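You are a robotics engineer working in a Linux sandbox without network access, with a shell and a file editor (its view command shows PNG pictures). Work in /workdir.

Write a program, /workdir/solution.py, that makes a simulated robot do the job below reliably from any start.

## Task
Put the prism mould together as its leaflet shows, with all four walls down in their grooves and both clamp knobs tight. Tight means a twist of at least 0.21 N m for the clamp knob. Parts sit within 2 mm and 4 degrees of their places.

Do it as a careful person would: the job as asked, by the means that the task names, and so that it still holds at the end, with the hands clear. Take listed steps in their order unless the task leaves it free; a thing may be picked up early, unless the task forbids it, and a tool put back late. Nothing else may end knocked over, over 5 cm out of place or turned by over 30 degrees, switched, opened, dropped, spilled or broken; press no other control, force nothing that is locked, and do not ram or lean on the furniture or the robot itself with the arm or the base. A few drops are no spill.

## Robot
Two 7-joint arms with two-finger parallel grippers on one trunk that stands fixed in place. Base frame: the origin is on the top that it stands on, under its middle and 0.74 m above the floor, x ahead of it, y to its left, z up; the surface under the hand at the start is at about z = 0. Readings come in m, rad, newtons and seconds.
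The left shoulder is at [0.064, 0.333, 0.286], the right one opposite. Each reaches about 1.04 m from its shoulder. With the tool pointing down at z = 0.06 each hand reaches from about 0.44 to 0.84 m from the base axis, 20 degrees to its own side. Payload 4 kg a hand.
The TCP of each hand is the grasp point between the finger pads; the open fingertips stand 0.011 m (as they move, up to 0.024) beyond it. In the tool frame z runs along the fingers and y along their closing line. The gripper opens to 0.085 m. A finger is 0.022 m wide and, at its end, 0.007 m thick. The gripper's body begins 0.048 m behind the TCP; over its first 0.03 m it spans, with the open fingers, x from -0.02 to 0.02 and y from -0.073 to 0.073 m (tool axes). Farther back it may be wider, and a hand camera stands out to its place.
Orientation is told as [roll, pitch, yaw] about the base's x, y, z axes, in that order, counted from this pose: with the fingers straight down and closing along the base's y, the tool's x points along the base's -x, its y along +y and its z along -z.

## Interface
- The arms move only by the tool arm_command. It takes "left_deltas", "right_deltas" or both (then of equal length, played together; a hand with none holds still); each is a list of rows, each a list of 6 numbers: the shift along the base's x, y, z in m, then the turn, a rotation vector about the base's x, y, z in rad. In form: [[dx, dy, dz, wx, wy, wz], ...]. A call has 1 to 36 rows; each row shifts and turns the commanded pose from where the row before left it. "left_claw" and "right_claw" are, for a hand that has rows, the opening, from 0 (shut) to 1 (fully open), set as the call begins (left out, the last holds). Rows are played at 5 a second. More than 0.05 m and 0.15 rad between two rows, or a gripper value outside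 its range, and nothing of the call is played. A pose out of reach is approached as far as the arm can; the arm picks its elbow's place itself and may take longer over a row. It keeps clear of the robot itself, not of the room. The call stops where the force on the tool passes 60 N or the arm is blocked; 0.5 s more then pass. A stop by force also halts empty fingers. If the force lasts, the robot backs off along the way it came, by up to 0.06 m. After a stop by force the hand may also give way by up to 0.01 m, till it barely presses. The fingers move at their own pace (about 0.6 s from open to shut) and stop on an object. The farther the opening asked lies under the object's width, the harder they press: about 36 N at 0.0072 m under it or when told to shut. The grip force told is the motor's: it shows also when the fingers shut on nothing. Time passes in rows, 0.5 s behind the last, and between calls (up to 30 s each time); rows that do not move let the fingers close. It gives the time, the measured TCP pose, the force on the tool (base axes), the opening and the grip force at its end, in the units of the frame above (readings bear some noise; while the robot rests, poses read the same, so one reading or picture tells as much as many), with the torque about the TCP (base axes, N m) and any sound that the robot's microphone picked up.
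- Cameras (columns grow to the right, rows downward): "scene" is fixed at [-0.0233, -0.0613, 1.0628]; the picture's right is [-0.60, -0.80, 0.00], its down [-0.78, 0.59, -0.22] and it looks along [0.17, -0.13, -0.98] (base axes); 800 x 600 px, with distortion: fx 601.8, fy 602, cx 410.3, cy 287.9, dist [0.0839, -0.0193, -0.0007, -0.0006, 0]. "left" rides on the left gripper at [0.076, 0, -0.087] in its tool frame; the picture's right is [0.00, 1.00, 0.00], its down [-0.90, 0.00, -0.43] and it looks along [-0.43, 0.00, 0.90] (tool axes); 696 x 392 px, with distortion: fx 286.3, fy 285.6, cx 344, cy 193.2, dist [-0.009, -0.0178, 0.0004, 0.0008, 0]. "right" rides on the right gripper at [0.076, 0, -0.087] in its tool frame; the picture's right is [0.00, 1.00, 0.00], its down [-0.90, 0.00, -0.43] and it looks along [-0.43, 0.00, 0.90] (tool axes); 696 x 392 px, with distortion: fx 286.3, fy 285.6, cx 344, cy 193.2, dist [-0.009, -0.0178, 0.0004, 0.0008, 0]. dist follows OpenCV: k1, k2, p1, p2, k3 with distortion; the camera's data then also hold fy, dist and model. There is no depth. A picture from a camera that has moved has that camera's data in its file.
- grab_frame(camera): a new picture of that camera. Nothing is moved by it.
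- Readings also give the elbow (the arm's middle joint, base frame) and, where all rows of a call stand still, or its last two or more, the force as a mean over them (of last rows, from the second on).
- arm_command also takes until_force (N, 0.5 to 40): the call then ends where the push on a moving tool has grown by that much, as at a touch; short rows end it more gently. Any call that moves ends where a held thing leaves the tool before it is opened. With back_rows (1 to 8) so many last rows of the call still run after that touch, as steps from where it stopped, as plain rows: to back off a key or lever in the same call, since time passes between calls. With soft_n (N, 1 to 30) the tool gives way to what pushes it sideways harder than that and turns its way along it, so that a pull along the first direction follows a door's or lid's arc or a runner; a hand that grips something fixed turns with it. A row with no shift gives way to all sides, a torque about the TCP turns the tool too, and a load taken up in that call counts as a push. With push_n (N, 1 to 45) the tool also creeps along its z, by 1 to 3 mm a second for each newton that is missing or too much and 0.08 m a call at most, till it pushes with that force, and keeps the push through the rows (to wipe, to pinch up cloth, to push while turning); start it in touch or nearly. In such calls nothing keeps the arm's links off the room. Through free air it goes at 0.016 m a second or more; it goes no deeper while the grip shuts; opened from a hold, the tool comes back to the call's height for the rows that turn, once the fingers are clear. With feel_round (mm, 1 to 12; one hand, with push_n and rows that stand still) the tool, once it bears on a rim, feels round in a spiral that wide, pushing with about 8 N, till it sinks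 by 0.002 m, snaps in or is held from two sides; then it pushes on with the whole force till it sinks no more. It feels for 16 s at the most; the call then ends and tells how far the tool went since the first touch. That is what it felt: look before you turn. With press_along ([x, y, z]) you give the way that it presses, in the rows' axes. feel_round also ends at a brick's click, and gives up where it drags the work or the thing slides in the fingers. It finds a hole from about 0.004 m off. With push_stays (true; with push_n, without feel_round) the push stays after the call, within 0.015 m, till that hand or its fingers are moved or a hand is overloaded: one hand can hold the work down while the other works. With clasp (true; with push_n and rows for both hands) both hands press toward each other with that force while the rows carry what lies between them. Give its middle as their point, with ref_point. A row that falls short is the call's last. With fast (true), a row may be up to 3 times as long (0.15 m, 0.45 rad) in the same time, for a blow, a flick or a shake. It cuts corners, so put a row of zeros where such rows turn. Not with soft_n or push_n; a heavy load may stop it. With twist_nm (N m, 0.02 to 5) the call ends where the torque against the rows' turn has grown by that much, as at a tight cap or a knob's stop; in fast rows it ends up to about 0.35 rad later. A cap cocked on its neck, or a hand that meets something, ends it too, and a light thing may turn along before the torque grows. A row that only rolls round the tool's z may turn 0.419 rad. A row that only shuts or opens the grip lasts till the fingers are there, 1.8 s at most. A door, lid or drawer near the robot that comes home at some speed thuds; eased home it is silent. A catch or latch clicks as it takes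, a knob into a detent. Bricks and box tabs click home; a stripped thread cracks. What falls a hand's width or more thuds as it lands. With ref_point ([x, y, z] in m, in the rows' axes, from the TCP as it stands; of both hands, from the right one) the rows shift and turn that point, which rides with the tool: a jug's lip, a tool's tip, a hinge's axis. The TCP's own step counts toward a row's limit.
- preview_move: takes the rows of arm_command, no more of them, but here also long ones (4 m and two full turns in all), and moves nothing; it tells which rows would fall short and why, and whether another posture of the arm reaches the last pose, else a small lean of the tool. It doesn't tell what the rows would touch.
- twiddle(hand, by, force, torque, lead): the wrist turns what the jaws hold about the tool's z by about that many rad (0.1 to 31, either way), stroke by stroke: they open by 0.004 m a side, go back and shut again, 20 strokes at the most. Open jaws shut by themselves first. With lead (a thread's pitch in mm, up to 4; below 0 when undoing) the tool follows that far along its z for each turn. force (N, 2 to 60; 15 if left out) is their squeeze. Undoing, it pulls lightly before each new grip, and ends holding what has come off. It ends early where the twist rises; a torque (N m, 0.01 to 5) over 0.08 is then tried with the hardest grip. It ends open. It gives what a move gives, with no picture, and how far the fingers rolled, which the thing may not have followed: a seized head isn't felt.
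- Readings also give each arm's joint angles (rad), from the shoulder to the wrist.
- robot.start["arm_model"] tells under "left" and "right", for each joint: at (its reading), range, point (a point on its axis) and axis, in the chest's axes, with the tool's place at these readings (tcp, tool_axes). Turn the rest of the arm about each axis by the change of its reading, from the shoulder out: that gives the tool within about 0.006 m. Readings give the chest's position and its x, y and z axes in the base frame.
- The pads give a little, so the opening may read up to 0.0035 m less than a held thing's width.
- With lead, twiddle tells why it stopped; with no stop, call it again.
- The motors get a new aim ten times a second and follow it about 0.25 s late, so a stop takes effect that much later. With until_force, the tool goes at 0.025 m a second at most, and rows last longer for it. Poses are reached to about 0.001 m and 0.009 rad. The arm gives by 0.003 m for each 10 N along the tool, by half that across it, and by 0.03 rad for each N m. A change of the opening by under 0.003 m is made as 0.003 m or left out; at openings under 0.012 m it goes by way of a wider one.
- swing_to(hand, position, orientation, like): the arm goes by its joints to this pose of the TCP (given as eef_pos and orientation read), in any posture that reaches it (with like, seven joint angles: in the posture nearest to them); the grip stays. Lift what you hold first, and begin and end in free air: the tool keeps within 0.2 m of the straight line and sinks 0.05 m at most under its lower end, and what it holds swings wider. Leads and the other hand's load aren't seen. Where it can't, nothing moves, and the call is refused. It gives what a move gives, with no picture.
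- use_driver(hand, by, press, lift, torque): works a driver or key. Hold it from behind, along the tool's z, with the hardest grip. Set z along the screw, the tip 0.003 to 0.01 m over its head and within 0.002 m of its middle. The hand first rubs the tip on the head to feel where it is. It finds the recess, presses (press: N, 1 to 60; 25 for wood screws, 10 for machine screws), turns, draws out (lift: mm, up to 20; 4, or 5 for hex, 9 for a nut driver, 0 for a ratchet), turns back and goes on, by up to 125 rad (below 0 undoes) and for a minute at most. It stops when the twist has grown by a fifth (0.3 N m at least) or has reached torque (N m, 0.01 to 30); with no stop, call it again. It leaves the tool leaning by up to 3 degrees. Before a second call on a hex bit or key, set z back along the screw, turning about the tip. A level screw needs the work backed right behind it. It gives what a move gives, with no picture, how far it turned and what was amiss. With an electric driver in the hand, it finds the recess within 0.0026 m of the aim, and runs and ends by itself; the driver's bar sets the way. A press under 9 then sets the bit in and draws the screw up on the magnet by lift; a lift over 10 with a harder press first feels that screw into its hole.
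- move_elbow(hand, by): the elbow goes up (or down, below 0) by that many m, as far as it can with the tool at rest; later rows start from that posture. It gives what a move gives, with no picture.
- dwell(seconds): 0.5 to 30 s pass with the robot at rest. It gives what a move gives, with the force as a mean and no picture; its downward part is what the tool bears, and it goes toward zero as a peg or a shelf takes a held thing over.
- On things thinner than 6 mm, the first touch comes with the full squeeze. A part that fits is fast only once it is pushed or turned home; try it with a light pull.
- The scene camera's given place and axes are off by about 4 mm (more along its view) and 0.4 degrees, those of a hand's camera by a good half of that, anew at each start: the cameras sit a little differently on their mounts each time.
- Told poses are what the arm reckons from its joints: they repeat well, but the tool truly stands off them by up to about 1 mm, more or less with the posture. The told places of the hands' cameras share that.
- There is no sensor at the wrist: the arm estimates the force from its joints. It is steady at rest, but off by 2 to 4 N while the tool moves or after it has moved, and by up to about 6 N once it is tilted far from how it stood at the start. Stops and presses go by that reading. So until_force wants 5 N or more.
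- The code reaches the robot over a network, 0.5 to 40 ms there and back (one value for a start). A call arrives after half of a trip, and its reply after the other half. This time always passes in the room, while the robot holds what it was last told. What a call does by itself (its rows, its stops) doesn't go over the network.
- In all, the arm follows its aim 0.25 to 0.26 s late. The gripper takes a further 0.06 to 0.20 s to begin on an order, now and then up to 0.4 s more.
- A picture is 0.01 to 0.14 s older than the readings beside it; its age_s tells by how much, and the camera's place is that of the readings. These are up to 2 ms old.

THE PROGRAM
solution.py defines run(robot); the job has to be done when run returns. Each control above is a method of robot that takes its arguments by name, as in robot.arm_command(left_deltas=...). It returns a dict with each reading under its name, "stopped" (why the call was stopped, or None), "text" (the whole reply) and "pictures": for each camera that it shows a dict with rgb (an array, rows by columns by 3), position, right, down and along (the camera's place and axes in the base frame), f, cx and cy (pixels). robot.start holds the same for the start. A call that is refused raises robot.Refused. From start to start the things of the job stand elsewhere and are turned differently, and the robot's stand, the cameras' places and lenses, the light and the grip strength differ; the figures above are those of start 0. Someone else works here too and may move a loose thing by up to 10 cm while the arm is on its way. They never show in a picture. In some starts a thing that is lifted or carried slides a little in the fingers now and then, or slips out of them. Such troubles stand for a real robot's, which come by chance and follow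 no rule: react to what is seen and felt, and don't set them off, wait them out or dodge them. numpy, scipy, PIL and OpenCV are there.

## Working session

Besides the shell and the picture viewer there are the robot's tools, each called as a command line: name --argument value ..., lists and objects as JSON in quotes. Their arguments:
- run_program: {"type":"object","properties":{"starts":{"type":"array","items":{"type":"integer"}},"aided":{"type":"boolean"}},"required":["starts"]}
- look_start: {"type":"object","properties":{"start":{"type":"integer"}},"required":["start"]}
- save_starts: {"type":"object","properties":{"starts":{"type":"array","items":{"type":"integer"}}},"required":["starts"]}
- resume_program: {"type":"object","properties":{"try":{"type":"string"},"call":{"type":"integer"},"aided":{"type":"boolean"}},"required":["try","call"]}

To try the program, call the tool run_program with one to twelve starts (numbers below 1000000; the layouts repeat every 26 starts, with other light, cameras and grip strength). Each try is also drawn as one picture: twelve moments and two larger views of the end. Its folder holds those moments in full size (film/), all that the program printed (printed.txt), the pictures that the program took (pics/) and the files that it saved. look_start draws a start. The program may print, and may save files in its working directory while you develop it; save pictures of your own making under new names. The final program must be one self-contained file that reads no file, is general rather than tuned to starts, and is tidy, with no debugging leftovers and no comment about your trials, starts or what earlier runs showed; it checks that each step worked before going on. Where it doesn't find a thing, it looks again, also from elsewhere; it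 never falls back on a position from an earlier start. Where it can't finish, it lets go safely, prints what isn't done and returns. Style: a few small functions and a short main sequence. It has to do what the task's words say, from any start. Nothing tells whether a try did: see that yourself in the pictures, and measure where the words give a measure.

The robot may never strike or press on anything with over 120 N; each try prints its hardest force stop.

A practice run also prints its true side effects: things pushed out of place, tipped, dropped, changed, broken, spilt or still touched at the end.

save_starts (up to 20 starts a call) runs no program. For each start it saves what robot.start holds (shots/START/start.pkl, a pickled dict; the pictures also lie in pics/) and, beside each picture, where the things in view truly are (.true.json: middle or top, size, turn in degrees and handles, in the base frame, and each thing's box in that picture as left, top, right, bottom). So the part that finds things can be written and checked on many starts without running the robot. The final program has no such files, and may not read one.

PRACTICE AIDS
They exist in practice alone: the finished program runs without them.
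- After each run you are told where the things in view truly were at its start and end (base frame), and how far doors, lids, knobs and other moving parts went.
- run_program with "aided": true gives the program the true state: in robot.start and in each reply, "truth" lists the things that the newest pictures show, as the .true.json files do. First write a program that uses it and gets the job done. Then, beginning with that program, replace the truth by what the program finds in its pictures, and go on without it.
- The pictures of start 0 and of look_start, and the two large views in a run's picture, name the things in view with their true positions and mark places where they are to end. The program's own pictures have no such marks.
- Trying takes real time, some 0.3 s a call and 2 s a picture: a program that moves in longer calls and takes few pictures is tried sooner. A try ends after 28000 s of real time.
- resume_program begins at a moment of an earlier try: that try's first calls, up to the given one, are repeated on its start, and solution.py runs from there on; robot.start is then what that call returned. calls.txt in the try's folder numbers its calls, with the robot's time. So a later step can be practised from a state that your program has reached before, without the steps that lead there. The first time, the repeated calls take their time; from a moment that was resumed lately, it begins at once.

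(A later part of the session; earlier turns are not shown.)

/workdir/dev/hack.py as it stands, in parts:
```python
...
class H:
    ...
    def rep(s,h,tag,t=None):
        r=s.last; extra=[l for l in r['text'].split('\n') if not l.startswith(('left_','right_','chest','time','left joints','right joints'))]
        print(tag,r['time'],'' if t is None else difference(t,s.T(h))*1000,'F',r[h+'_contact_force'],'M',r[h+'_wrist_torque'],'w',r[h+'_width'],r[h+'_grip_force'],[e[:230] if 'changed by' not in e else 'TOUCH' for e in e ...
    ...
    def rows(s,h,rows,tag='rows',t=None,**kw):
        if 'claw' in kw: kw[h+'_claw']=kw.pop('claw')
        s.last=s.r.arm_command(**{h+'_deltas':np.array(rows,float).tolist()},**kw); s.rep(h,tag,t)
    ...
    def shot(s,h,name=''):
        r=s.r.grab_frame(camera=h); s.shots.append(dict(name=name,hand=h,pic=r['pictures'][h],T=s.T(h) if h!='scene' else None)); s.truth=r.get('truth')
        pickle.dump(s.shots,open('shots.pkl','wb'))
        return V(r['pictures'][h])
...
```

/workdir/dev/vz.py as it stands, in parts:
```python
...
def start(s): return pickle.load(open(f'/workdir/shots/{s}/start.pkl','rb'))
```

```bash
cd /workdir && cat dev/hack.py dev/mkhack.sh dev/e6.py dev/meas.py dev/vz.py dev/mont.py dev/show.py
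```

```text
import pickle,time
DOWN=np.diag([-1.,1,-1])
np.set_printoptions(precision=2,suppress=True,linewidth=170)
MODEL=%s
MOUNT={'right':P6(np.array([0.2432,-1.9029,2.1227,0.9152,0.0332,-3.2089])/1000),'left':P6(np.array([2.07,1.1,0,0.9,0.8,-0.8])/1000)}
def tool(p,yaw,pitch=0): return pose(p,Rotation.from_euler('yz',[pitch,yaw]).as_matrix()@DOWN)
class H:
    def __init__(s,robot):
        s.r=robot; s.last=robot.start; s.shots=[]; s.aim={h:s.T(h) for h in HANDS}
        s.C={h:Chain(MODEL[h],[0,0,0.2858]) for h in HANDS}
    def T(s,h): return pose(s.last[h+'_eef_pos'],Rotation.from_euler('xyz',s.last[h+'_orientation']).as_matrix()@DOWN)
    def rep(s,h,tag,t=None):
        r=s.last; extra=[l for l in r['text'].split('\n') if not l.startswith(('left_','right_','chest','time','left joints','right joints'))]
        print(tag,r['time'],'' if t is None else difference(t,s.T(h))*1000,'F',r[h+'_contact_force'],'M',r[h+'_wrist_torque'],'w',r[h+'_width'],r[h+'_grip_force'],[e[:230] if 'changed by' not in e else 'TOUCH' for e in extra] or '')
    def goto(s,h,t,then=None):
        q,_=s.C[h].solve(t); q0=np.array(s.last[h+'_joint angles'])
        ez=s.C[h].forward(q)[0][:,3,2]
        q=q[np.argmin(abs(q-q0).sum(1)-10*ez-30*np.minimum(s.C[h].margin(q),0.25))]
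        s.last=s.r.swing_to(hand=h,position=t[:3,3].tolist(),orientation=Rotation.from_matrix(t[:3,:3]@DOWN).as_euler('xyz').tolist(),like=q.tolist()); s.rep(h,'swing',t); s.aim[h]=t
    def rows(s,h,rows,tag='rows',t=None,**kw):
        if 'claw' in kw: kw[h+'_claw']=kw.pop('claw')
        s.last=s.r.arm_command(**{h+'_deltas':np.array(rows,float).tolist()},**kw); s.rep(h,tag,t)
    def line(s,h,t,step=0.02,tag='line',**kw):
        d=difference(s.aim[h],t); n=int(np.ceil(max(norm(d[:3])/step,norm(d[3:])/0.1,1)))
        s.rows(h,[d/n]*n+[0*d]*(0 if 'until_force' in kw else 1),tag,t,**kw)
        if s.last['stopped']: t=moved(t,unit(d[:3])*(unit(d[:3])@(s.T(h)[:3,3]-t[:3,3])))
        s.aim[h]=t
    def grip(s,h,w): s.rows(h,[[0]*6]*5,'grip',claw=w/0.085)
    def shot(s,h,name=''):
        r=s.r.grab_frame(camera=h); s.shots.append(dict(name=name,hand=h,pic=r['pictures'][h],T=s.T(h) if h!='scene' else None)); s.truth=r.get('truth')
        pickle.dump(s.shots,open('shots.pkl','wb'))
        return V(r['pictures'][h])
    def see(s,h,model,T0,name=''):
        v=s.shot(h,name); f=lambda x:model
        x,r,ms=fit([(v,f)],lambda x:[inverse(v.told@MOUNT[h])@T0@P6(x)],[.002,.002,.0003,1e-4,1e-4,.02],(5,3,2,2))
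        print('see',name,x*1000,np.median(abs(r))); return T0@P6(x*[1,1,0,0,0,1])
PLATE=([((-.022,-.088,0),(-.014,.088,.04)),((-.0141,-.045,0),(.014,.045,.006))]+[((-.025,a,0),(-.02195,b,.04)) for a,b in((-.088,-.0805),(-.0695,-.0305),(-.0195,.0195),(.0305,.0695),(.0805,.088))],[((0,0,.006),.0048),((0,.033,.006),.0036),((0,-.033,.006),.0036)])
WALL=([((-.0825,-.005,0),(.0825,.005,.04))],[])
BASE=pose([0.305,-0.17,0],[0,0,-np.pi/2])
def up(t,z): return moved(t,[0,0,z])
python3 - $1 <<'P'
import pickle,sys
m=pickle.load(open('/workdir/shots/4/start.pkl','rb'))['arm_model']
r=lambda f:open('/workdir/'+f).read()
open('/workdir/solution.py','w').write(r('src/a_head.py')+r('src/b_kin.py')+r('dev/meas_in.py')+r('dev/hack.py').replace('MODEL=%s','MODEL='+repr(m))+r(sys.argv[1]))
P
def run(robot):
    b=H(robot); h='right'
    BASE=pose([0.305,-0.02,0],[0,0,-np.pi/2])
    def kn(): 
        r=[(t['centre'],t['yaw'],t['tilt']) for t in b.last['truth'] if 'knob' in t['name'] and 'clamp' in t['name'] and t['centre'][1]>-0.4]; print('   K',r); return r
    b.goto('left',tool([0.45,0.4,0.35],0.5))
    P=pose([0.315,-0.225,0],[0,0,np.radians(86)])@pose([0.0055,0,0]); G=tool([-0.0195,0,0.037],np.pi/2)
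    b.goto(h,up(P@G,0.07)); b.line(h,up(P@G,0.05),claw=0.4); b.line(h,P@G); b.grip(h,0); b.line(h,up(P@G,0.09))
    goal=BASE@pose([-0.105,0,0.01],[0,0,np.pi])@G
    b.line(h,up(P@G,0.2)); b.goto(h,up(goal,0.15)); b.line(h,up(goal,0.022)); b.line(h,up(goal,-0.004),0.002,'down',until_force=15); b.grip(h,0.03); b.line(h,up(goal,0.08))
    b.goto(h,tool([0.458,-0.167,0.1],1.57)); b.rows(h,[[0]*6]*4,claw=1); v=b.shot(h,'knob'); b.rows(h,[[0]*6]); c=np.array(kn()[0][0])
    C=v.told; im=v.rgb.astype(float)
    br=((im[...,0]-im[...,2])/(im.sum(2)+30)>0.19).astype(np.uint8)
    n,l,st,ce=cv2.connectedComponentsWithStats(cv2.morphologyEx(br,cv2.MORPH_CLOSE,np.ones((5,5))))
    k=1+np.argmin(norm(ce[1:]-v.px(apply(inverse(C),c)))+1000*(st[1:,4]<200)); y,x=np.nonzero(l==k)
    d=np.c_[x,y,np.ones(len(x))]@np.linalg.inv(v.K).T@C[:3,:3].T; P=C[:3,3]+d*((0.011-C[2,3])/d[:,2])[:,None]
    a=np.linalg.eigh(np.cov(P[:,:2].T))[1][:,1]; a*=np.sign(a@(c-P.mean(0))[:2]); a=np.arctan2(a[1],a[0]); print(np.degrees(a))
    K=pose(c,Rotation.from_euler('yz',[np.radians(81),a]).as_matrix())@pose([0,0,-0.031])
    G=tool([0,0,0.054],0,-np.radians(55))@pose([0,0,-0.015])@pose(turn=[0,0,0]); G=pose(turn=[0,0,0])@G
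    print(K@G)
    b.goto(h,up(K@G,0.07)); b.rows(h,[[0]*6]*2,claw=0.65); b.shot(h,'knob'); kn()
    b.line(h,K@G); b.grip(h,0); b.line(h,up(K@G,0.1)); b.shot(h,'held'); kn()
    S=pose([0.34,0.0,0.01],[0,0,np.radians(150)])
    b.goto(h,up(S@G,0.08)); b.shot(h,'held'); kn(); b.line(h,up(S@G,0.006)); b.line(h,up(S@G,-0.004),0.001,until_force=5); kn()
    b.grip(h,0.05); kn(); b.line(h,up(S@G,0.08)); 
    c=kn()[0][0]
    G=tool([0,0,0.068],0); S=pose(c[:2]+[0.01],[0,0,1.57])
    b.goto(h,up(S@G,0.06)); b.shot(h,'stand'); b.line(h,S@G); b.grip(h,0); b.line(h,up(S@G,0.07)); b.shot(h,'held'); kn()
    S=pose([0.305,0.085,0.016],[0,0,1.57])
    b.line(h,up(S@G,0.06)); b.line(h,up(S@G,0.016)); b.shot(h,'over'); kn()
    b.line(h,up(S@G,0.0),0.001,until_force=6); kn()
    b.grip(h,0.042)
    sg=-1
    def roll(a,lead=0,**k):
        n=int(np.ceil(abs(a)/(0.145 if lead else 0.4))); b.rows(h,[[0,0,-lead*a/2/np.pi/n,0,0,-a/n]]*n,'roll',S@G,**k)
    for i in range(11):
        q=b.last[h+'_joint angles']; print(q,[l for l in b.last['text'].split('\n') if 'allow' in l])
        roll(-np.floor((2.9+sg*q[6])/(np.pi/4))*np.pi/4)
        b.rows(h,[[0]*6],'shut',claw=0.028/0.085)
        roll(1.5*np.pi,0.00125*(i%2),twist_nm=0.3); kn()
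        if b.last['stopped']: break
        b.rows(h,[[0]*6],'open',claw=0.042/0.085)
        if i%2==0: b.rows(h,[[0,0,-0.00094,0,0,0]])
import sys; sys.path.insert(0,'/workdir/dev')
from vz import *
exec(open('/workdir/src/a_head.py').read())
class V:
    def __init__(s,p):
        s.K=np.array([[p['f'],0,p['cx']],[0,p['fy'],p['cy']],[0,0,1]])
        m=cv2.initUndistortRectifyMap(s.K,np.array(p['dist']),None,s.K,p['rgb'].shape[1::-1],cv2.CV_32FC1)
        s.rgb=cv2.remap(p['rgb'],*m,cv2.INTER_CUBIC)
        s.im=cv2.GaussianBlur((s.rgb.astype(np.float32)/128)**GAMMA*128/GAMMA,(0,0),0.6)
        s.told=pose(p['position'],Rotation.from_matrix(np.c_[p['right'],p['down'],p['along']]).as_matrix())
    def px(s,c): return c[...,:2]/np.maximum(c[...,2:],1e-3)*s.K[[0,1],[0,1]]+s.K[:2,2]
GAMMA=1.0
def samples(boxes,rings=(),ref=None):
    P=[];T=[]
    for (lo,hi),(l0,h0) in zip(boxes,ref or boxes):
        for a in range(3):
            n=max(1,int((h0[a]-l0[a])/0.003)); t=(np.arange(n)+.5)/n
            for i,j in itertools.product((0,1),repeat=2):
                f=np.zeros((n,3)); f[:,a]=t; f[:,(a+1)%3]=i; f[:,(a+2)%3]=j
                P.append(np.array(lo)+f*(np.array(hi)-lo)); T.append(np.tile(np.eye(3)[a],(n,1)))
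    for c,r in rings:
        a=np.arange(16)*np.pi/8; P.append(np.array(c)+r*np.c_[np.cos(a),np.sin(a),0*a]); T.append(np.c_[-np.sin(a),np.cos(a),0*a])
    return np.vstack(P),np.vstack(T)
def visible(P,eye,boxes):
    ok=np.ones(len(P),bool); d=eye-P
    for lo,hi in boxes:
        a=(np.array(lo)+2e-5-P)/d; b=(np.array(hi)-2e-5-P)/d
        ok&=~(np.maximum(np.minimum(a,b).max(1),0)<np.maximum(a,b).min(1))
    return ok
def match(v,M,P,T,boxes,reach):
    c=apply(M,P); u=v.px(c); t=unit(v.px(c+1e-4*T@M[:3,:3].T)-u); n=np.c_[-t[:,1],t[:,0]]
    ok=visible(P,inverse(M)[:3,3],boxes)&(u>8).all(1)&(u<[688,384]).all(1)&(c[:,2]>0.02)
    ok&=~((u[:,1]>222)&(abs(u[:,0]-344)>80)&(abs(u[:,0]-344)<140+(u[:,1]-222)*1.8))&(u[:,1]<365)
    i=np.flatnonzero(ok)
    if not len(i): return i,u[i],n[i],np.zeros(0)
    s=np.arange(-reach-1,reach+1.01,0.5)
    g=(u[i,None]+s[:,None]*n[i,None]).astype(np.float32)
    pr=sum(cv2.remap(v.im,(g+k*t[i,None]).astype(np.float32),None,cv2.INTER_CUBIC) for k in (-1,0,1))/3
    m=norm(pr[:,2:]-pr[:,:-2]); s=s[2:-2]
    mid=m[:,1:-1]; pk=(mid>=m[:,2:])&(mid>m[:,:-2])
    sc=pk*np.sqrt(mid)*np.exp(-(s/reach)**2); k=sc.argmax(1); r=np.arange(len(i))
    a,b,c_=m[r,k],m[r,k+1],m[r,k+2]; off=s[k]+0.25*(a-c_)/(a-2*b+c_-1e-9)
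    good=(sc[r,k]>0)&(b>5)
    return i[good],(u[i]+off[:,None]*n[i])[good],n[i][good],np.minimum(b[good]/20,1)
def fit(items,place,sigma,reaches=(8,5,3,2,2),x=None):
    "items: (view, modelfn); place(x)->list of camera-from-object; modelfn(x)->boxes,rings"
    sigma=np.array(sigma); x=np.zeros(len(sigma)) if x is None else x
    refs={f:f(np.zeros(len(x)))[0] for v,f in items}
    def geo(x): return {f:samples(*f(x),ref=refs[f]) for f in refs}
    for reach in reaches:
        G=geo(x); ms=[match(v,M,*G[f],f(x)[0],reach) for (v,f),M in zip(items,place(x))]
        def res(x):
            G=geo(x)
            return np.concatenate([((v.px(apply(M,G[f][0][m[0]]))-m[1])*m[2]).sum(1) for (v,f),M,m in zip(items,place(x),ms)])
        w0=np.concatenate([m[3] for m in ms]); r0=res(x)
        J=np.stack([(res(x+e*1e-5)-r0)/1e-5 for e in np.eye(len(x))],1); dx=0*x
        for _ in range(8):
            r=r0+J@dx; w=w0/(1+(r/(0.2*reach))**2)
            dx=-np.linalg.solve(J.T@(J*w[:,None])+np.diag(sigma**-2.),J.T@(w*r0)+x/sigma**2)
        x=x+dx
    return x,r,ms
def P6(x): return pose(x[:3],x[3:6])
import numpy as np, cv2, pickle, sys, json
sys.path.insert(0,'/workdir/dev')
from mont import mont
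from scipy.spatial.transform import Rotation as Rot
np.set_printoptions(precision=4,suppress=True,linewidth=170)
def proj(p,X):
    X=np.asarray(X,float); Rc=np.c_[p['right'],p['down'],p['along']]
    c=(X-p['position'])@Rc; x=c[...,0]/c[...,2]; y=c[...,1]/c[...,2]
    k1,k2,p1,p2,k3=p['dist']; r=np.minimum(x*x+y*y,2.8); s=1+k1*r+k2*r*r
    return np.stack([p['f']*(x*s+2*p1*x*y+p2*(r+2*x*x))+p['cx'],p['fy']*(y*s+p1*(r+2*y*y)+2*p2*x*y)+p['cy']],-1)
def ortho(p,o,u,v,ur,vr,res,grid=None,gain=1):
    "rectify onto plane o+a*u+b*v; a to right, b up"
    a=np.arange(ur[0],ur[1],res); b=np.arange(vr[1],vr[0],-res)
    X=np.array(o)+a[None,:,None]*np.array(u)+b[:,None,None]*np.array(v)
    uv=proj(p,X).astype(np.float32)
    im=cv2.remap(np.ascontiguousarray(p['rgb'][...,::-1]),uv[...,0],uv[...,1],cv2.INTER_CUBIC)
    im=np.clip(im.astype(float)*gain,0,255).astype(np.uint8)
    if grid:
        ov=im.copy()
        for t in np.arange(np.ceil(ur[0]/grid),ur[1]/grid)*grid:
            x=int(round((t-ur[0])/res)); cv2.line(ov,(x,0),(x,len(b)),(0,255,255),1)
        for t in np.arange(np.ceil(vr[0]/grid),vr[1]/grid)*grid:
            y=int(round((vr[1]-t)/res)); cv2.line(ov,(0,y),(len(a),y),(0,255,255),1)
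        im=cv2.addWeighted(im,0.7,ov,0.3,0)
        for t in np.arange(np.ceil(ur[0]/grid),ur[1]/grid)*grid:
            cv2.putText(im,'%d'%round(t*1000),(int((t-ur[0])/res)+1,10),0,0.33,(0,0,255),1)
        for t in np.arange(np.ceil(vr[0]/grid),vr[1]/grid)*grid:
            cv2.putText(im,'%d'%round(t*1000),(0,int((vr[1]-t)/res)-1),0,0.33,(0,0,255),1)
    return im
def start(s): return pickle.load(open(f'/workdir/shots/{s}/start.pkl','rb'))
import cv2,numpy as np,sys
def mont(files,cols,scale=1.0):
    ims=[cv2.resize(cv2.imread(f) if isinstance(f,str) else f,None,fx=scale,fy=scale,interpolation=cv2.INTER_AREA if scale<1 else cv2.INTER_CUBIC) for f in files]
    H=max(i.shape[0] for i in ims);W=max(i.shape[1] for i in ims)
    ims=[np.pad(i,((0,H-i.shape[0]),(0,W-i.shape[1]),(0,0))) for i in ims]
    while len(ims)%cols: ims.append(np.zeros_like(ims[0]))
    return np.vstack([np.hstack(ims[i:i+cols]) for i in range(0,len(ims),cols)])
if __name__=='__main__':
    cv2.imwrite(sys.argv[1],mont(sys.argv[4:],int(sys.argv[2]),float(sys.argv[3])))
import sys; sys.path.insert(0,'/workdir/dev')
from vz import *
import glob
d=sorted(glob.glob('/workdir/runs/%s*'%sys.argv[1]))[-1]
S=pickle.load(open(d+'/shots.pkl','rb')); print([(i,s['name']) for i,s in enumerate(S)])
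cv2.imwrite('/workdir/dev/m1.png',mont([np.clip(S[int(i)]['pic']['rgb'][...,::-1]*1.3,0,255).astype(np.uint8) for i in sys.argv[2:]],2))
```

View /workdir/start0/pics/000_scene.png

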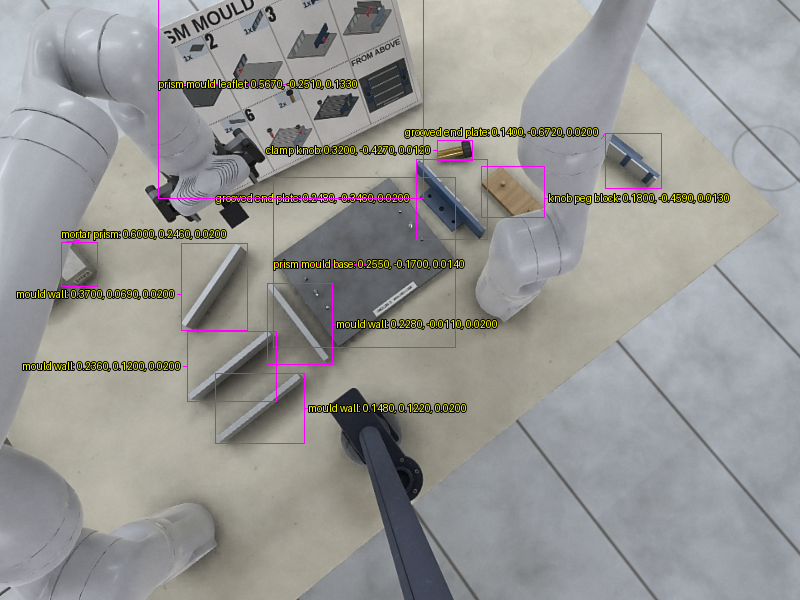

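```bash
cd /workdir && tail -12 runs/011_start10/calls.txt | cut -c1-220; tail -20 runs/011_start10/printed.txt | cut -c1-300; ls runs/011_start10; cat > dev/e7.py <<'E'
def run(robot):
    b=H(robot); h='right'
    def kn(): 
        r=[(t['centre'],t['yaw'],t['tilt']) for t in b.last['truth'] if 'knob' in t['name'] and 'clamp' in t['name'] and t['centre'][1]>-0.4]; print('   K',r); return r
    b.shot(h,'k')
    print(b.truth)
    for i in range(5):
        b.last=robot.twiddle(hand=h,by=31,lead=1.25,torque=0.35); b.rep(h,'tw'); print(b.last['text']); b.shot(h,'k'); b.rows(h,[[0]*6]); kn()
        if i>=3: break
E
sh dev/mkhack.sh dev/e7.py
```

```text
41 98.3 s arm_command
42 99.2 s arm_command
43 103.3 s arm_command
44 104.4 s arm_command
45 105.1 s arm_command
46 108.7 s arm_command
47 109.6 s arm_command
48 117.9 s arm_command
49 118.8 s arm_command
50 123.7 s arm_command
51 124.8 s arm_command
52 130.8 s arm_command
   K [([0.305, 0.085, 0.055], -54.0, 0)]
grip 94.1  F [0.2, -0.4, -0.3] M [-0.03, 0.13, -0.35] w 0.0423 0.1 
[1.452, 0.728, 0.667, 1.705, -0.552, 0.904, -2.131] ["right joints allow a turn about the tool's z of: [1.396, -6.283]"]
roll 98.3 [    0.5      0.4      7.5      3.92     0.8  -1563.  ] F [0.6, -1.3, -1.3] M [0.22, 0.3, 0.08] w 0.0421 0.1 
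shut 99.2  F [-0.3, 0.8, -0.2] M [-0.03, 0.09, -0.02] w 0.0315 18.1 
roll 103.3 [ 0.1 -0.7  6.7  2.   2.  -3. ] F [2.4, -1.0, -0.6] M [-0.25, 0.1, -0.02] w 0.0315 17.6 
   K [([0.305, 0.085, 0.054], 35.0, 0)]
open 104.4  F [-0.5, 0.2, -2.4] M [-0.05, 0.07, 0.07] w 0.0423 0.1 
rows 105.1  F [-0.5, 0.1, -1.5] M [0.05, -0.09, 0.14] w 0.0423 0.1 
[1.71, 0.981, 1.234, 1.714, -0.997, 1.215, -1.778] ["right joints allow a turn about the tool's z of: [1.396, -6.283]"]
roll 108.7 [    0.4      0.1      6.6      5.88     2.45 -2351.99] F [-0.5, 1.7, -1.1] M [-0.06, 0.06, 0.07] w 0.0423 0.0 
shut 109.6  F [-0.2, 3.6, -0.4] M [0.05, -0.05, -0.01] w 0.0313 18.3 
roll 117.9 [   0.3    0.3    5.8    0.     0.  -785. ] F [1.3, 0.3, 0.7] M [-0.1, 0.03, 0.03] w 0.0313 17.8 
   K [([0.305, 0.085, 0.053], 125.0, 0)]
open 118.8  F [0.9, 0.5, 0.8] M [-0.09, 0.02, 0.02] w 0.0423 0.1 
[1.374, 0.7, 0.534, 1.7, -0.445, 0.866, -3.005] ["right joints allow a turn about the tool's z of: [0.524, -6.283]"]
roll 123.7 [    0.7     -0.1      6.3     -1.57     1.57 -1568.  ] F [-0.9, 0.7, -0.7] M [-0.1, -0.14, -0.11] w 0.0423 0.0 
shut 124.8  F [1.0, 0.4, -0.6] M [-0.04, 0.09, -0.14] w 0.0313 17.9 
roll 130.8 [ 0.2 -0.2  5.7  2.  -4.   1. ] F [-1.1, 0.2, -0.2] M [-0.09, -0.21, 0.16] w 0.0313 17.9 ['stopped in row 12 (right hand): the torque grew by the amount asked; the commanded pose is now the measured one']
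   K [([0.305, 0.085, 0.052], -146.0, 0)]
calls.txt
film
film.png
pics
printed.txt
shots.pkl
solution.py
```

resume_program --try "011_start10" --call 52 --aided true

```text
start 10: the program ran to its end; ended at 282 s after 13 calls; force stops 0; side effects: none; picture: runs/012_start10/film.png
truly, at the start (base frame, m): grooved end plate middle [0.315, -0.225, 0.02], turned 86.0 degrees; grooved end plate middle [0.401, -0.333, 0.02], turned -82.0 degrees; mould wall middle [0.122, 0.129, 0.02], turned 70.0 degrees; mould wall middle [0.325, 0.336, 0.02], turned -96.0 degrees; mould wall middle [0.268, 0.179, 0.02], turned 34.0 degrees; mould wall middle [0.452, 0.279, 0.02], turned 48.0 degrees; clamp knob middle [0.226, -0.462, 0.019], turned -87.0 degrees; clamp knob middle [0.458, -0.167, 0.012], turned 7.0 degrees; prism mould leaflet middle [0.638, 0.028, 0.133], turned -89.0 degrees; knob peg block middle [0.293, -0.437, 0.013], turned -69.0 degrees; prism mould base middle [0.305, -0.02, 0.014], turned -90.0 degrees; mortar prism middle [0.65, 0.396, 0.02], turned -85.0 degrees
truly, at the end (base frame, m): grooved end plate middle [0.305, 0.079, 0.03], turned 90.0 degrees; grooved end plate middle [0.401, -0.333, 0.02], turned -82.0 degrees; mould wall middle [0.122, 0.129, 0.02], turned 70.0 degrees; mould wall middle [0.325, 0.336, 0.02], turned -96.0 degrees; mould wall middle [0.268, 0.179, 0.02], turned 34.0 degrees; mould wall middle [0.452, 0.279, 0.02], turned 48.0 degrees; clamp knob middle [0.226, -0.462, 0.019], turned -87.0 degrees; clamp knob middle [0.305, 0.085, 0.047], turned -78.0 degrees; prism mould base middle [0.305, -0.02, 0.014], turned -90.0 degrees; prism mould leaflet middle [0.638, 0.028, 0.133], turned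 -89.0 degrees; mortar prism middle [0.65, 0.396, 0.02], turned -85.0 degrees; mortar prism middle [0.65, 0.458, 0.02], turned -92.0 degrees; mortar prism middle [0.65, 0.52, 0.02], turned -87.0 degrees
the wrist rose to the torque asked for
rows 257.9  F [0.1, 1.6, -0.7] M [-0.17, -0.17, -0.02] w 0.0467 0.1 
   K [([0.305, 0.085, 0.047], -75.0, 0)]
tw 269.2  F [0.6, 0.5, -0.5] M [-0.08, 0.06, -0.09] w 0.0444 0.0 ['fingers rolled: 0.0', 'strokes: 2', 'stopped: the twist at the wrist rose to the torque asked for']
time: 269.2
left_eef_pos: [0.4501, 0.3999, 0.3499]
left_orientation: [-0.003, 0.0, 0.496]
left_contact_force: [1.2, -2.6, -0.8]
left_mean force: [1.21, -2.57, -0.82]
left_wrist_torque: [0.3, 0.06, -0.2]
left_width: 0.0851
left_grip_force: 0.0
left_joint angles: [-0.913, 0.354, -1.042, 1.47, 0.302, 1.489, 2.52]
left_elbow: [0.139, 0.4469, 0.6822]
right_eef_pos: [0.3053, 0.0854, 0.0843]
right_orientation: [0.009, 0.0, -2.501]
right_contact_force: [0.6, 0.5, -0.5]
right_mean force: [0.5, 0.45, -0.34]
right_wrist_torque: [-0.08, 0.06, -0.09]
right_width: 0.0444
right_grip_force: 0.0
right_joint angles: [0.99, 0.672, -0.077, 1.684, 0.077, 0.791, -0.464]
right_elbow: [0.2078, -0.1141, 0.615]
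chest position: [-0.0001, -0.0, 0.2859]
chest axes: [[1.0, 0.0, 0.0], [0.0, 1.0, 0.0], [0.0, 0.0, 1.0]]
fingers rolled: 0.0
strokes: 2
stopped: the twist at the wrist rose to the torque asked for
rows 269.9  F [0.7, 0.5, -0.4] M [-0.1, 0.07, -0.09] w 0.0444 0.1 
   K [([0.305, 0.085, 0.047], -76.0, 0)]
tw 281.4  F [-1.6, 2.0, -0.5] M [-0.36, -0.23, -0.02] w 0.0444 0.0 ['fingers rolled: 0.017', 'strokes: 2', 'stopped: the twist at the wrist rose to the torque asked for']
time: 281.4
left_eef_pos: [0.4501, 0.3999, 0.3499]
left_orientation: [-0.003, 0.0, 0.496]
left_contact_force: [1.1, -2.6, -0.7]
left_mean force: [1.18, -2.59, -0.76]
left_wrist_torque: [0.31, 0.05, -0.19]
left_width: 0.0851
left_grip_force: 0.1
left_joint angles: [-0.913, 0.354, -1.042, 1.47, 0.302, 1.489, 2.52]
left_elbow: [0.139, 0.4469, 0.6822]
right_eef_pos: [0.3056, 0.0854, 0.0842]
right_orientation: [0.003, -0.003, -2.555]
right_contact_force: [-1.6, 2.0, -0.5]
right_mean force: [-1.66, 1.49, -0.57]
right_wrist_torque: [-0.36, -0.23, -0.02]
right_width: 0.0444
right_grip_force: 0.0
right_joint angles: [0.993, 0.672, -0.066, 1.682, 0.061, 0.792, -0.503]
right_elbow: [0.2078, -0.1141, 0.615]
chest position: [-0.0001, -0.0, 0.2859]
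chest axes: [[1.0, 0.0, 0.0], [0.0, 1.0, 0.0], [0.0, 0.0, 1.0]]
fingers rolled: 0.017
strokes: 2
stopped: the twist at the wrist rose to the torque asked for
rows 282.2  F [-1.6, 2.0, -0.5] M [-0.36, -0.23, -0.02] w 0.0444 0.0 
   K [([0.305, 0.085, 0.047], -78.0, 0)]
```

```bash
cd /workdir && grep -E '^(tw|rows|   K|\[)' runs/012_start10/printed.txt | cut -c1-900; ls runs/012_start10; cat shots/10/*.true.json 2>/dev/null | head -60; ls shots/10
```

```text
[{'name': 'grooved end plate', 'centre': [0.305, 0.079, 0.03], 'size': [0.039, 0.176, 0.04], 'yaw': 90.0, 'tilt': 0, 'foot_top_z': [0.01, 0.05]}, {'name': 'grooved end plate', 'centre': [0.401, -0.333, 0.02], 'size': [0.039, 0.176, 0.04], 'yaw': -82.0, 'tilt': 0, 'foot_top_z': [0.0, 0.04]}, {'name': 'mould wall', 'centre': [0.122, 0.129, 0.02], 'size': [0.165, 0.01, 0.04], 'yaw': 70.0, 'tilt': 0, 'foot_top_z': [0.0, 0.04]}, {'name': 'mould wall', 'centre': [0.325, 0.336, 0.02], 'size': [0.165, 0.01, 0.04], 'yaw': -96.0, 'tilt': 0, 'foot_top_z': [0.0, 0.04]}, {'name': 'mould wall', 'centre': [0.268, 0.179, 0.02], 'size': [0.165, 0.01, 0.04], 'yaw': 34.0, 'tilt': 0, 'foot_top_z': [0.0, 0.04]}, {'name': 'mould wall', 'centre': [0.452, 0.279, 0.02], 'size': [0.165, 0.01, 0.04], 'yaw': 48.0, 'tilt': 0, 'foot_top_z': [0.0, 0.04]}, {'name': 'clamp knob', 'centre': [0.226, -0.462, 0.019], 'size'
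tw 191.2  F [-0.3, 1.7, -0.2] M [-0.08, -0.11, -0.16] w 0.0471 0.0 ['fingers rolled: 13.614', 'strokes: 5']
rows 192.0  F [-0.4, 1.7, -0.2] M [-0.08, -0.11, -0.16] w 0.0471 0.1 
   K [([0.305, 0.085, 0.049], 153.0, 0)]
tw 257.1  F [0.2, 1.5, -0.7] M [-0.17, -0.16, -0.02] w 0.0467 0.0 ['fingers rolled: 10.21', 'strokes: 6', 'stopped: the twist at the wrist rose to the torque asked for']
rows 257.9  F [0.1, 1.6, -0.7] M [-0.17, -0.17, -0.02] w 0.0467 0.1 
   K [([0.305, 0.085, 0.047], -75.0, 0)]
tw 269.2  F [0.6, 0.5, -0.5] M [-0.08, 0.06, -0.09] w 0.0444 0.0 ['fingers rolled: 0.0', 'strokes: 2', 'stopped: the twist at the wrist rose to the torque asked for']
rows 269.9  F [0.7, 0.5, -0.4] M [-0.1, 0.07, -0.09] w 0.0444 0.1 
   K [([0.305, 0.085, 0.047], -76.0, 0)]
tw 281.4  F [-1.6, 2.0, -0.5] M [-0.36, -0.23, -0.02] w 0.0444 0.0 ['fingers rolled: 0.017', 'strokes: 2', 'stopped: the twist at the wrist rose to the torque asked for']
rows 282.2  F [-1.6, 2.0, -0.5] M [-0.36, -0.23, -0.02] w 0.0444 0.0 
   K [([0.305, 0.085, 0.047], -78.0, 0)]
calls.txt
film
film.png
pics
printed.txt
shots.pkl
solution.py
pics
start.pkl
```

```bash
cd /workdir && cat runs/012_start10/calls.txt | tail -14; cat > dev/e7.py <<'E'
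def run(robot):
    b=H(robot); h='right'
    def kn(): 
        r=[t for t in b.last['truth'] if 'knob' in t['name'] and 'clamp' in t['name'] and t['centre'][1]>-0.4]; print('   K',r); return r
    b.shot(h,'k')
    for tq in (0.15,0.21,0.3,0.4,0.5,0.6,0.8,1.0,1.4,2.0):
        b.last=robot.twiddle(hand=h,by=3,lead=1.25,torque=tq); b.rep(h,'tw %s'%tq); kn()
E
sh dev/mkhack.sh dev/e7.py
```

```text
52 130.8 s arm_command
53 130.8 s grab_frame
54 191.2 s twiddle
55 191.2 s grab_frame
56 192.0 s arm_command
57 257.1 s twiddle
58 257.1 s grab_frame
59 257.9 s arm_command
60 269.2 s twiddle
61 269.2 s grab_frame
62 269.9 s arm_command
63 281.4 s twiddle
64 281.4 s grab_frame
65 282.2 s arm_command
```

resume_program --try "012_start10" --call 59 --aided true

```text
start 10: the program ran to its end; ended at 445 s after 11 calls; force stops 0; side effects: none; picture: runs/013_start10/film.png
truly, at the start (base frame, m): grooved end plate middle [0.315, -0.225, 0.02], turned 86.0 degrees; grooved end plate middle [0.401, -0.333, 0.02], turned -82.0 degrees; mould wall middle [0.122, 0.129, 0.02], turned 70.0 degrees; mould wall middle [0.325, 0.336, 0.02], turned -96.0 degrees; mould wall middle [0.268, 0.179, 0.02], turned 34.0 degrees; mould wall middle [0.452, 0.279, 0.02], turned 48.0 degrees; clamp knob middle [0.226, -0.462, 0.019], turned -87.0 degrees; clamp knob middle [0.458, -0.167, 0.012], turned 7.0 degrees; prism mould leaflet middle [0.638, 0.028, 0.133], turned -89.0 degrees; knob peg block middle [0.293, -0.437, 0.013], turned -69.0 degrees; prism mould base middle [0.305, -0.02, 0.014], turned -90.0 degrees; mortar prism middle [0.65, 0.396, 0.02], turned -85.0 degrees
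truly, at the end (base frame, m): grooved end plate middle [0.305, 0.079, 0.03], turned 90.0 degrees; grooved end plate middle [0.401, -0.333, 0.02], turned -82.0 degrees; mould wall middle [0.122, 0.129, 0.02], turned 70.0 degrees; mould wall middle [0.325, 0.336, 0.02], turned -96.0 degrees; mould wall middle [0.268, 0.179, 0.02], turned 34.0 degrees; mould wall middle [0.452, 0.279, 0.02], turned 48.0 degrees; clamp knob middle [0.226, -0.462, 0.019], turned -87.0 degrees; clamp knob middle [0.305, 0.085, 0.047], turned -82.0 degrees; prism mould base middle [0.305, -0.02, 0.014], turned -90.0 degrees; prism mould leaflet middle [0.638, 0.028, 0.133], turned -89.0 degrees; mortar prism middle [0.65, 0.396, 0.02], turned -85.0 degrees; mortar prism middle [0.65, 0.458, 0.02], turned -92.0 degrees; mortar prism middle [0.65, 0.52, 0.02], turned -87.0 degrees
ngers rolled: 0.0', 'strokes: 2', 'stopped: the twist at the wrist rose to the torque asked for']
   K [{'name': 'clamp knob', 'centre': [0.305, 0.085, 0.047], 'size': [0.032, 0.032, 0.062], 'yaw': -77.0, 'tilt': 0, 'foot_top_z': [0.016, 0.078]}]
tw 0.3 291.9  F [0.1, 2.2, 0.4] M [-0.42, -0.21, -0.04] w 0.0444 0.2 ['fingers rolled: 0.0', 'strokes: 2', 'stopped: the twist at the wrist rose to the torque asked for']
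   K [{'name': 'clamp knob', 'centre': [0.305, 0.085, 0.047], 'size': [0.032, 0.032, 0.062], 'yaw': -77.0, 'tilt': 0, 'foot_top_z': [0.016, 0.078]}]
tw 0.4 303.3  F [0.7, 0.1, -0.8] M [0.13, 0.25, 0.1] w 0.0449 0.1 ['fingers rolled: 0.0', 'strokes: 2', 'stopped: the twist at the wrist rose to the torque asked for']
   K [{'name': 'clamp knob', 'centre': [0.305, 0.085, 0.047], 'size': [0.032, 0.032, 0.062], 'yaw': -78.0, 'tilt': 0, 'foot_top_z': [0.016, 0.078]}]
tw 0.5 320.9  F [-0.7, 0.3, 1.4] M [0.22, 0.17, -0.02] w 0.0444 0.0 ['fingers rolled: 3.002', 'strokes: 3']
   K [{'name': 'clamp knob', 'centre': [0.305, 0.085, 0.047], 'size': [0.032, 0.032, 0.062], 'yaw': -79.0, 'tilt': 0, 'foot_top_z': [0.016, 0.078]}]
tw 0.6 349.2  F [0.3, 0.4, -0.7] M [-0.04, 0.02, 0.06] w 0.0453 0.1 ['fingers rolled: 3.002', 'strokes: 3']
   K [{'name': 'clamp knob', 'centre': [0.305, 0.085, 0.047], 'size': [0.032, 0.032, 0.062], 'yaw': -79.0, 'tilt': 0, 'foot_top_z': [0.016, 0.078]}]
tw 0.8 377.1  F [-1.1, 0.8, 0.1] M [-0.12, -0.01, -0.19] w 0.0467 0.0 ['fingers rolled: 3.002', 'strokes: 3']
   K [{'name': 'clamp knob', 'centre': [0.305, 0.085, 0.047], 'size': [0.032, 0.032, 0.062], 'yaw': -81.0, 'tilt': 0, 'foot_top_z': [0.016, 0.078]}]
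tw 1.0 396.8  F [0.9, 1.0, -2.0] M [-0.16, 0.15, 0.09] w 0.0449 0.1 ['fingers rolled: 3.002', 'strokes: 2']
   K [{'name': 'clamp knob', 'centre': [0.305, 0.085, 0.047], 'size': [0.032, 0.032, 0.062], 'yaw': -81.0, 'tilt': 0, 'foot_top_z': [0.016, 0.078]}]
tw 1.4 421.3  F [1.0, 1.1, -0.7] M [-0.21, 0.1, -0.12] w 0.0455 0.2 ['fingers rolled: 3.002', 'strokes: 3']
   K [{'name': 'clamp knob', 'centre': [0.305, 0.085, 0.047], 'size': [0.032, 0.032, 0.062], 'yaw': -82.0, 'tilt': 0, 'foot_top_z': [0.016, 0.078]}]
tw 2.0 444.6  F [-0.1, 0.8, -2.0] M [-0.02, 0.07, -0.04] w 0.0444 0.0 ['fingers rolled: 1.012', 'strokes: 3', 'stopped: it turns too hard, or the strokes slip, at about 0.94 N m']
   K [{'name': 'clamp knob', 'centre': [0.305, 0.085, 0.047], 'size': [0.032, 0.032, 0.062], 'yaw': -82.0, 'tilt': 0, 'foot_top_z': [0.016, 0.078]}]
```

```bash
cd /workdir
python3 - <<'E'
import pickle,numpy as np
for s in range(26):
    d=pickle.load(open(f'shots/{s}/start.pkl','rb'))
    print(s,d['left_eef_pos'],d['right_eef_pos'],np.round(d['pictures']['scene']['position'],2),np.round(d['pictures']['scene']['along'],2),d['pictures']['scene']['f'])
print(d['arm_model']['left']['range'],d.keys())
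E
ls runs/013_start10/film shots/3/pics; cat shots/3/pics/*scene.true.json | head -c 1200
```

```text
0 [0.3733, -0.0421, 0.2804] [0.3997, -0.5865, 0.2832] [-0.02 -0.06  1.06] [ 0.17 -0.13 -0.98] 601.8
1 [0.5154, 0.5491, 0.2633] [0.3751, 0.0329, 0.3258] [-0.55 -0.11  1.17] [ 0.59  0.18 -0.78] 820.0
2 [0.6009, 0.0232, 0.2527] [0.4168, -0.4688, 0.306] [-0.13  0.25  0.93] [ 0.41 -0.37 -0.84] 605.5
3 [0.4657, 0.4764, 0.2781] [0.3701, 0.0664, 0.3178] [0.7  1.51 1.3 ] [-0.21 -0.71 -0.67] 820.0
4 [0.5432, -0.0067, 0.3261] [0.4304, -0.4561, 0.2597] [-0.22  0.29  0.93] [ 0.43 -0.46 -0.77] 796.9
5 [0.3731, -0.0526, 0.2512] [0.4103, -0.4734, 0.2823] [-0.02 -0.04  1.07] [ 0.17 -0.18 -0.97] 588.7
6 [0.5431, -0.025, 0.3313] [0.4295, -0.5213, 0.2964] [-0.18  0.46  0.73] [ 0.41 -0.69 -0.59] 720.1
7 [0.3763, -0.0178, 0.236] [0.4631, -0.5743, 0.2671] [-0.7  -1.57  0.66] [ 0.55  0.77 -0.32] 820.0
8 [0.5042, 0.374, 0.3381] [0.4344, -0.1509, 0.3295] [-0.11 -0.12  1.06] [ 0.31  0.18 -0.93] 478.5
9 [0.5362, -0.0884, 0.2435] [0.4769, -0.5824, 0.2545] [-1.11  1.06  1.27] [ 0.59 -0.61 -0.52] 820.0
10 [0.5369, 0.0837, 0.2914] [0.3977, -0.3714, 0.3108] [ 0.04 -0.06  1.12] [ 0.14 -0.04 -0.99] 607.7
11 [0.4262, 0.3376, 0.3077] [0.4536, -0.0774, 0.3077] [0.78 0.41 1.4 ] [-0.22 -0.23 -0.95] 817.2
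12 [0.4332, 0.1544, 0.3119] [0.4957, -0.2238, 0.2474] [-0.11  0.03  1.12] [ 0.22 -0.03 -0.97] 553.6
13 [0.544, -0.0067, 0.3414] [0.4991, -0.3357, 0.2441] [-0.08 -0.25  1.13] [ 0.3   0.08 -0.95] 579.7
14 [0.4505, 0.0895, 0.2667] [0.4805, -0.2528, 0.2644] [ 0.03 -0.14  1.08] [ 0.14  0.09 -0.99] 500.2
15 [0.4941, 0.2259, 0.2446] [0.4278, -0.1688, 0.3358] [0.04 0.03 1.17] [ 0.19 -0.08 -0.98] 729.3
16 [0.4211, 0.6247, 0.2796] [0.3755, 0.0178, 0.3345] [0.03 0.21 1.08] [ 0.22 -0.07 -0.97] 611.6
17 [0.4505, 0.3036, 0.299] [0.4385, -0.1389, 0.3227] [0.35 0.25 1.13] [ 0.18 -0.05 -0.98] 588.6
18 [0.3736, -0.0444, 0.3424] [0.4549, -0.5996, 0.2455] [-0.08  0.26  0.9 ] [ 0.23 -0.55 -0.8 ] 642.3
19 [0.4305, 0.1617, 0.2713] [0.4982, -0.289, 0.2891] [0.11 0.04 1.09] [ 0.1  -0.01 -0.99] 558.5
20 [0.3752, -0.035, 0.2632] [0.4199, -0.4657, 0.3382] [-0.01 -0.54  1.03] [ 0.18  0.26 -0.95] 582.5
21 [0.4518, -0.0858, 0.3069] [0.4534, -0.5101, 0.2793] [-0.12  0.27  0.95] [ 0.3  -0.49 -0.82] 632.5
22 [0.3653, 0.0901, 0.3323] [0.4775, -0.2601, 0.3011] [1.28 0.38 0.69] [-0.76 -0.33 -0.55] 750.1
23 [0.3747, -0.0269, 0.2714] [0.3979, -0.5097, 0.3346] [ 0.   -1.09  0.64] [ 0.17  0.8  -0.58] 685.8
24 [0.5423, -0.0419, 0.3271] [0.378, -0.3907, 0.3226] [-0.07 -0.07  1.09] [ 0.29 -0.2  -0.94] 593.1
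25 [0.4306, 0.1609, 0.3324] [0.4924, -0.2306, 0.3069] [0.07 0.02 1.16] [ 0.19 -0.05 -0.98] 750.1
[[-3.05433, 3.05433], [-2.19911, 2.19911], [-3.05433, 3.05433], [0.03491, 2.53073], [-3.05433, 3.05433], [-2.04204, 2.04204], [-3.05433, 3.05433]] dict_keys(['stopped', 'text', 'time', 'left_eef_pos', 'left_orientation', 'left_contact_force', 'left_wrist_torque', 'left_width', 'left_grip_force', 'left_joint angles', 'left_elbow', 'right_eef_pos', 'right_orientation', 'right_contact_force', 'right_wrist_torque', 'right_width', 'right_grip_force', 'right_joint angles', 'right_elbow', 'chest position', 'chest axes', 'pictures', 'arm_model'])
runs/013_start10/film:
00_125s.png
01_191s.png
02_257s.png
03_281s.png
04_303s.png
05_321s.png
06_321s.png
07_349s.png
08_377s.png
09_421s.png
10_445s.png
11_445s.png

shots/3/pics:
000_left.json
000_left.png
000_left.true.json
000_right.json
000_right.png
000_right.true.json
000_scene.json
000_scene.png
000_scene.true.json
{"time_s": 0.0, "things": [{"name": "grooved end plate", "centre": [0.253, -0.02, 0.02], "size": [0.039, 0.176, 0.04], "yaw": 41.0, "tilt": 0, "foot_top_z": [0.0, 0.04], "box": [389, 217, 442, 252]}, {"name": "grooved end plate", "centre": [0.061, 0.137, 0.02], "size": [0.039, 0.176, 0.04], "yaw": -102.0, "tilt": 0, "foot_top_z": [0.0, 0.04], "box": [466, 256, 520, 275]}, {"name": "mould wall", "centre": [0.263, 0.36, 0.02], "size": [0.165, 0.01, 0.04], "yaw": -121.0, "tilt": 0, "foot_top_z": [0.0, 0.04], "box": [442, 310, 463, 376]}, {"name": "mould wall", "centre": [0.494, 0.577, 0.02], "size": [0.165, 0.01, 0.04], "yaw": -57.0, "tilt": 0, "foot_top_z": [0.0, 0.04], "box": [341, 416, 409, 477]}, {"name": "mould wall", "centre": [0.489, 0.377, 0.02], "size": [0.165, 0.01, 0.04], "yaw": -141.0, "tilt": 0, "foot_top_z": [0.0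, 0.04], "box": [326, 339, 378, 403]}, {"name": "mould wall", "centre": [0.329, 0.468, 0.02], "size": [0.165, 0.01, 0.04], "yaw": 132.0, "tilt": 0, "foot_top_z": [0.0, 0.04], "box": [404, 362, 476, 410]}, {"name": "clamp knob", "centre": [0.113, -0.137, 0.02], "size": [0.032, 0.032, 0.062], "yaw": -164.0, "tilt": 66, "foot_top_z": [-0.007, 0.047], "box": [433, 19
```

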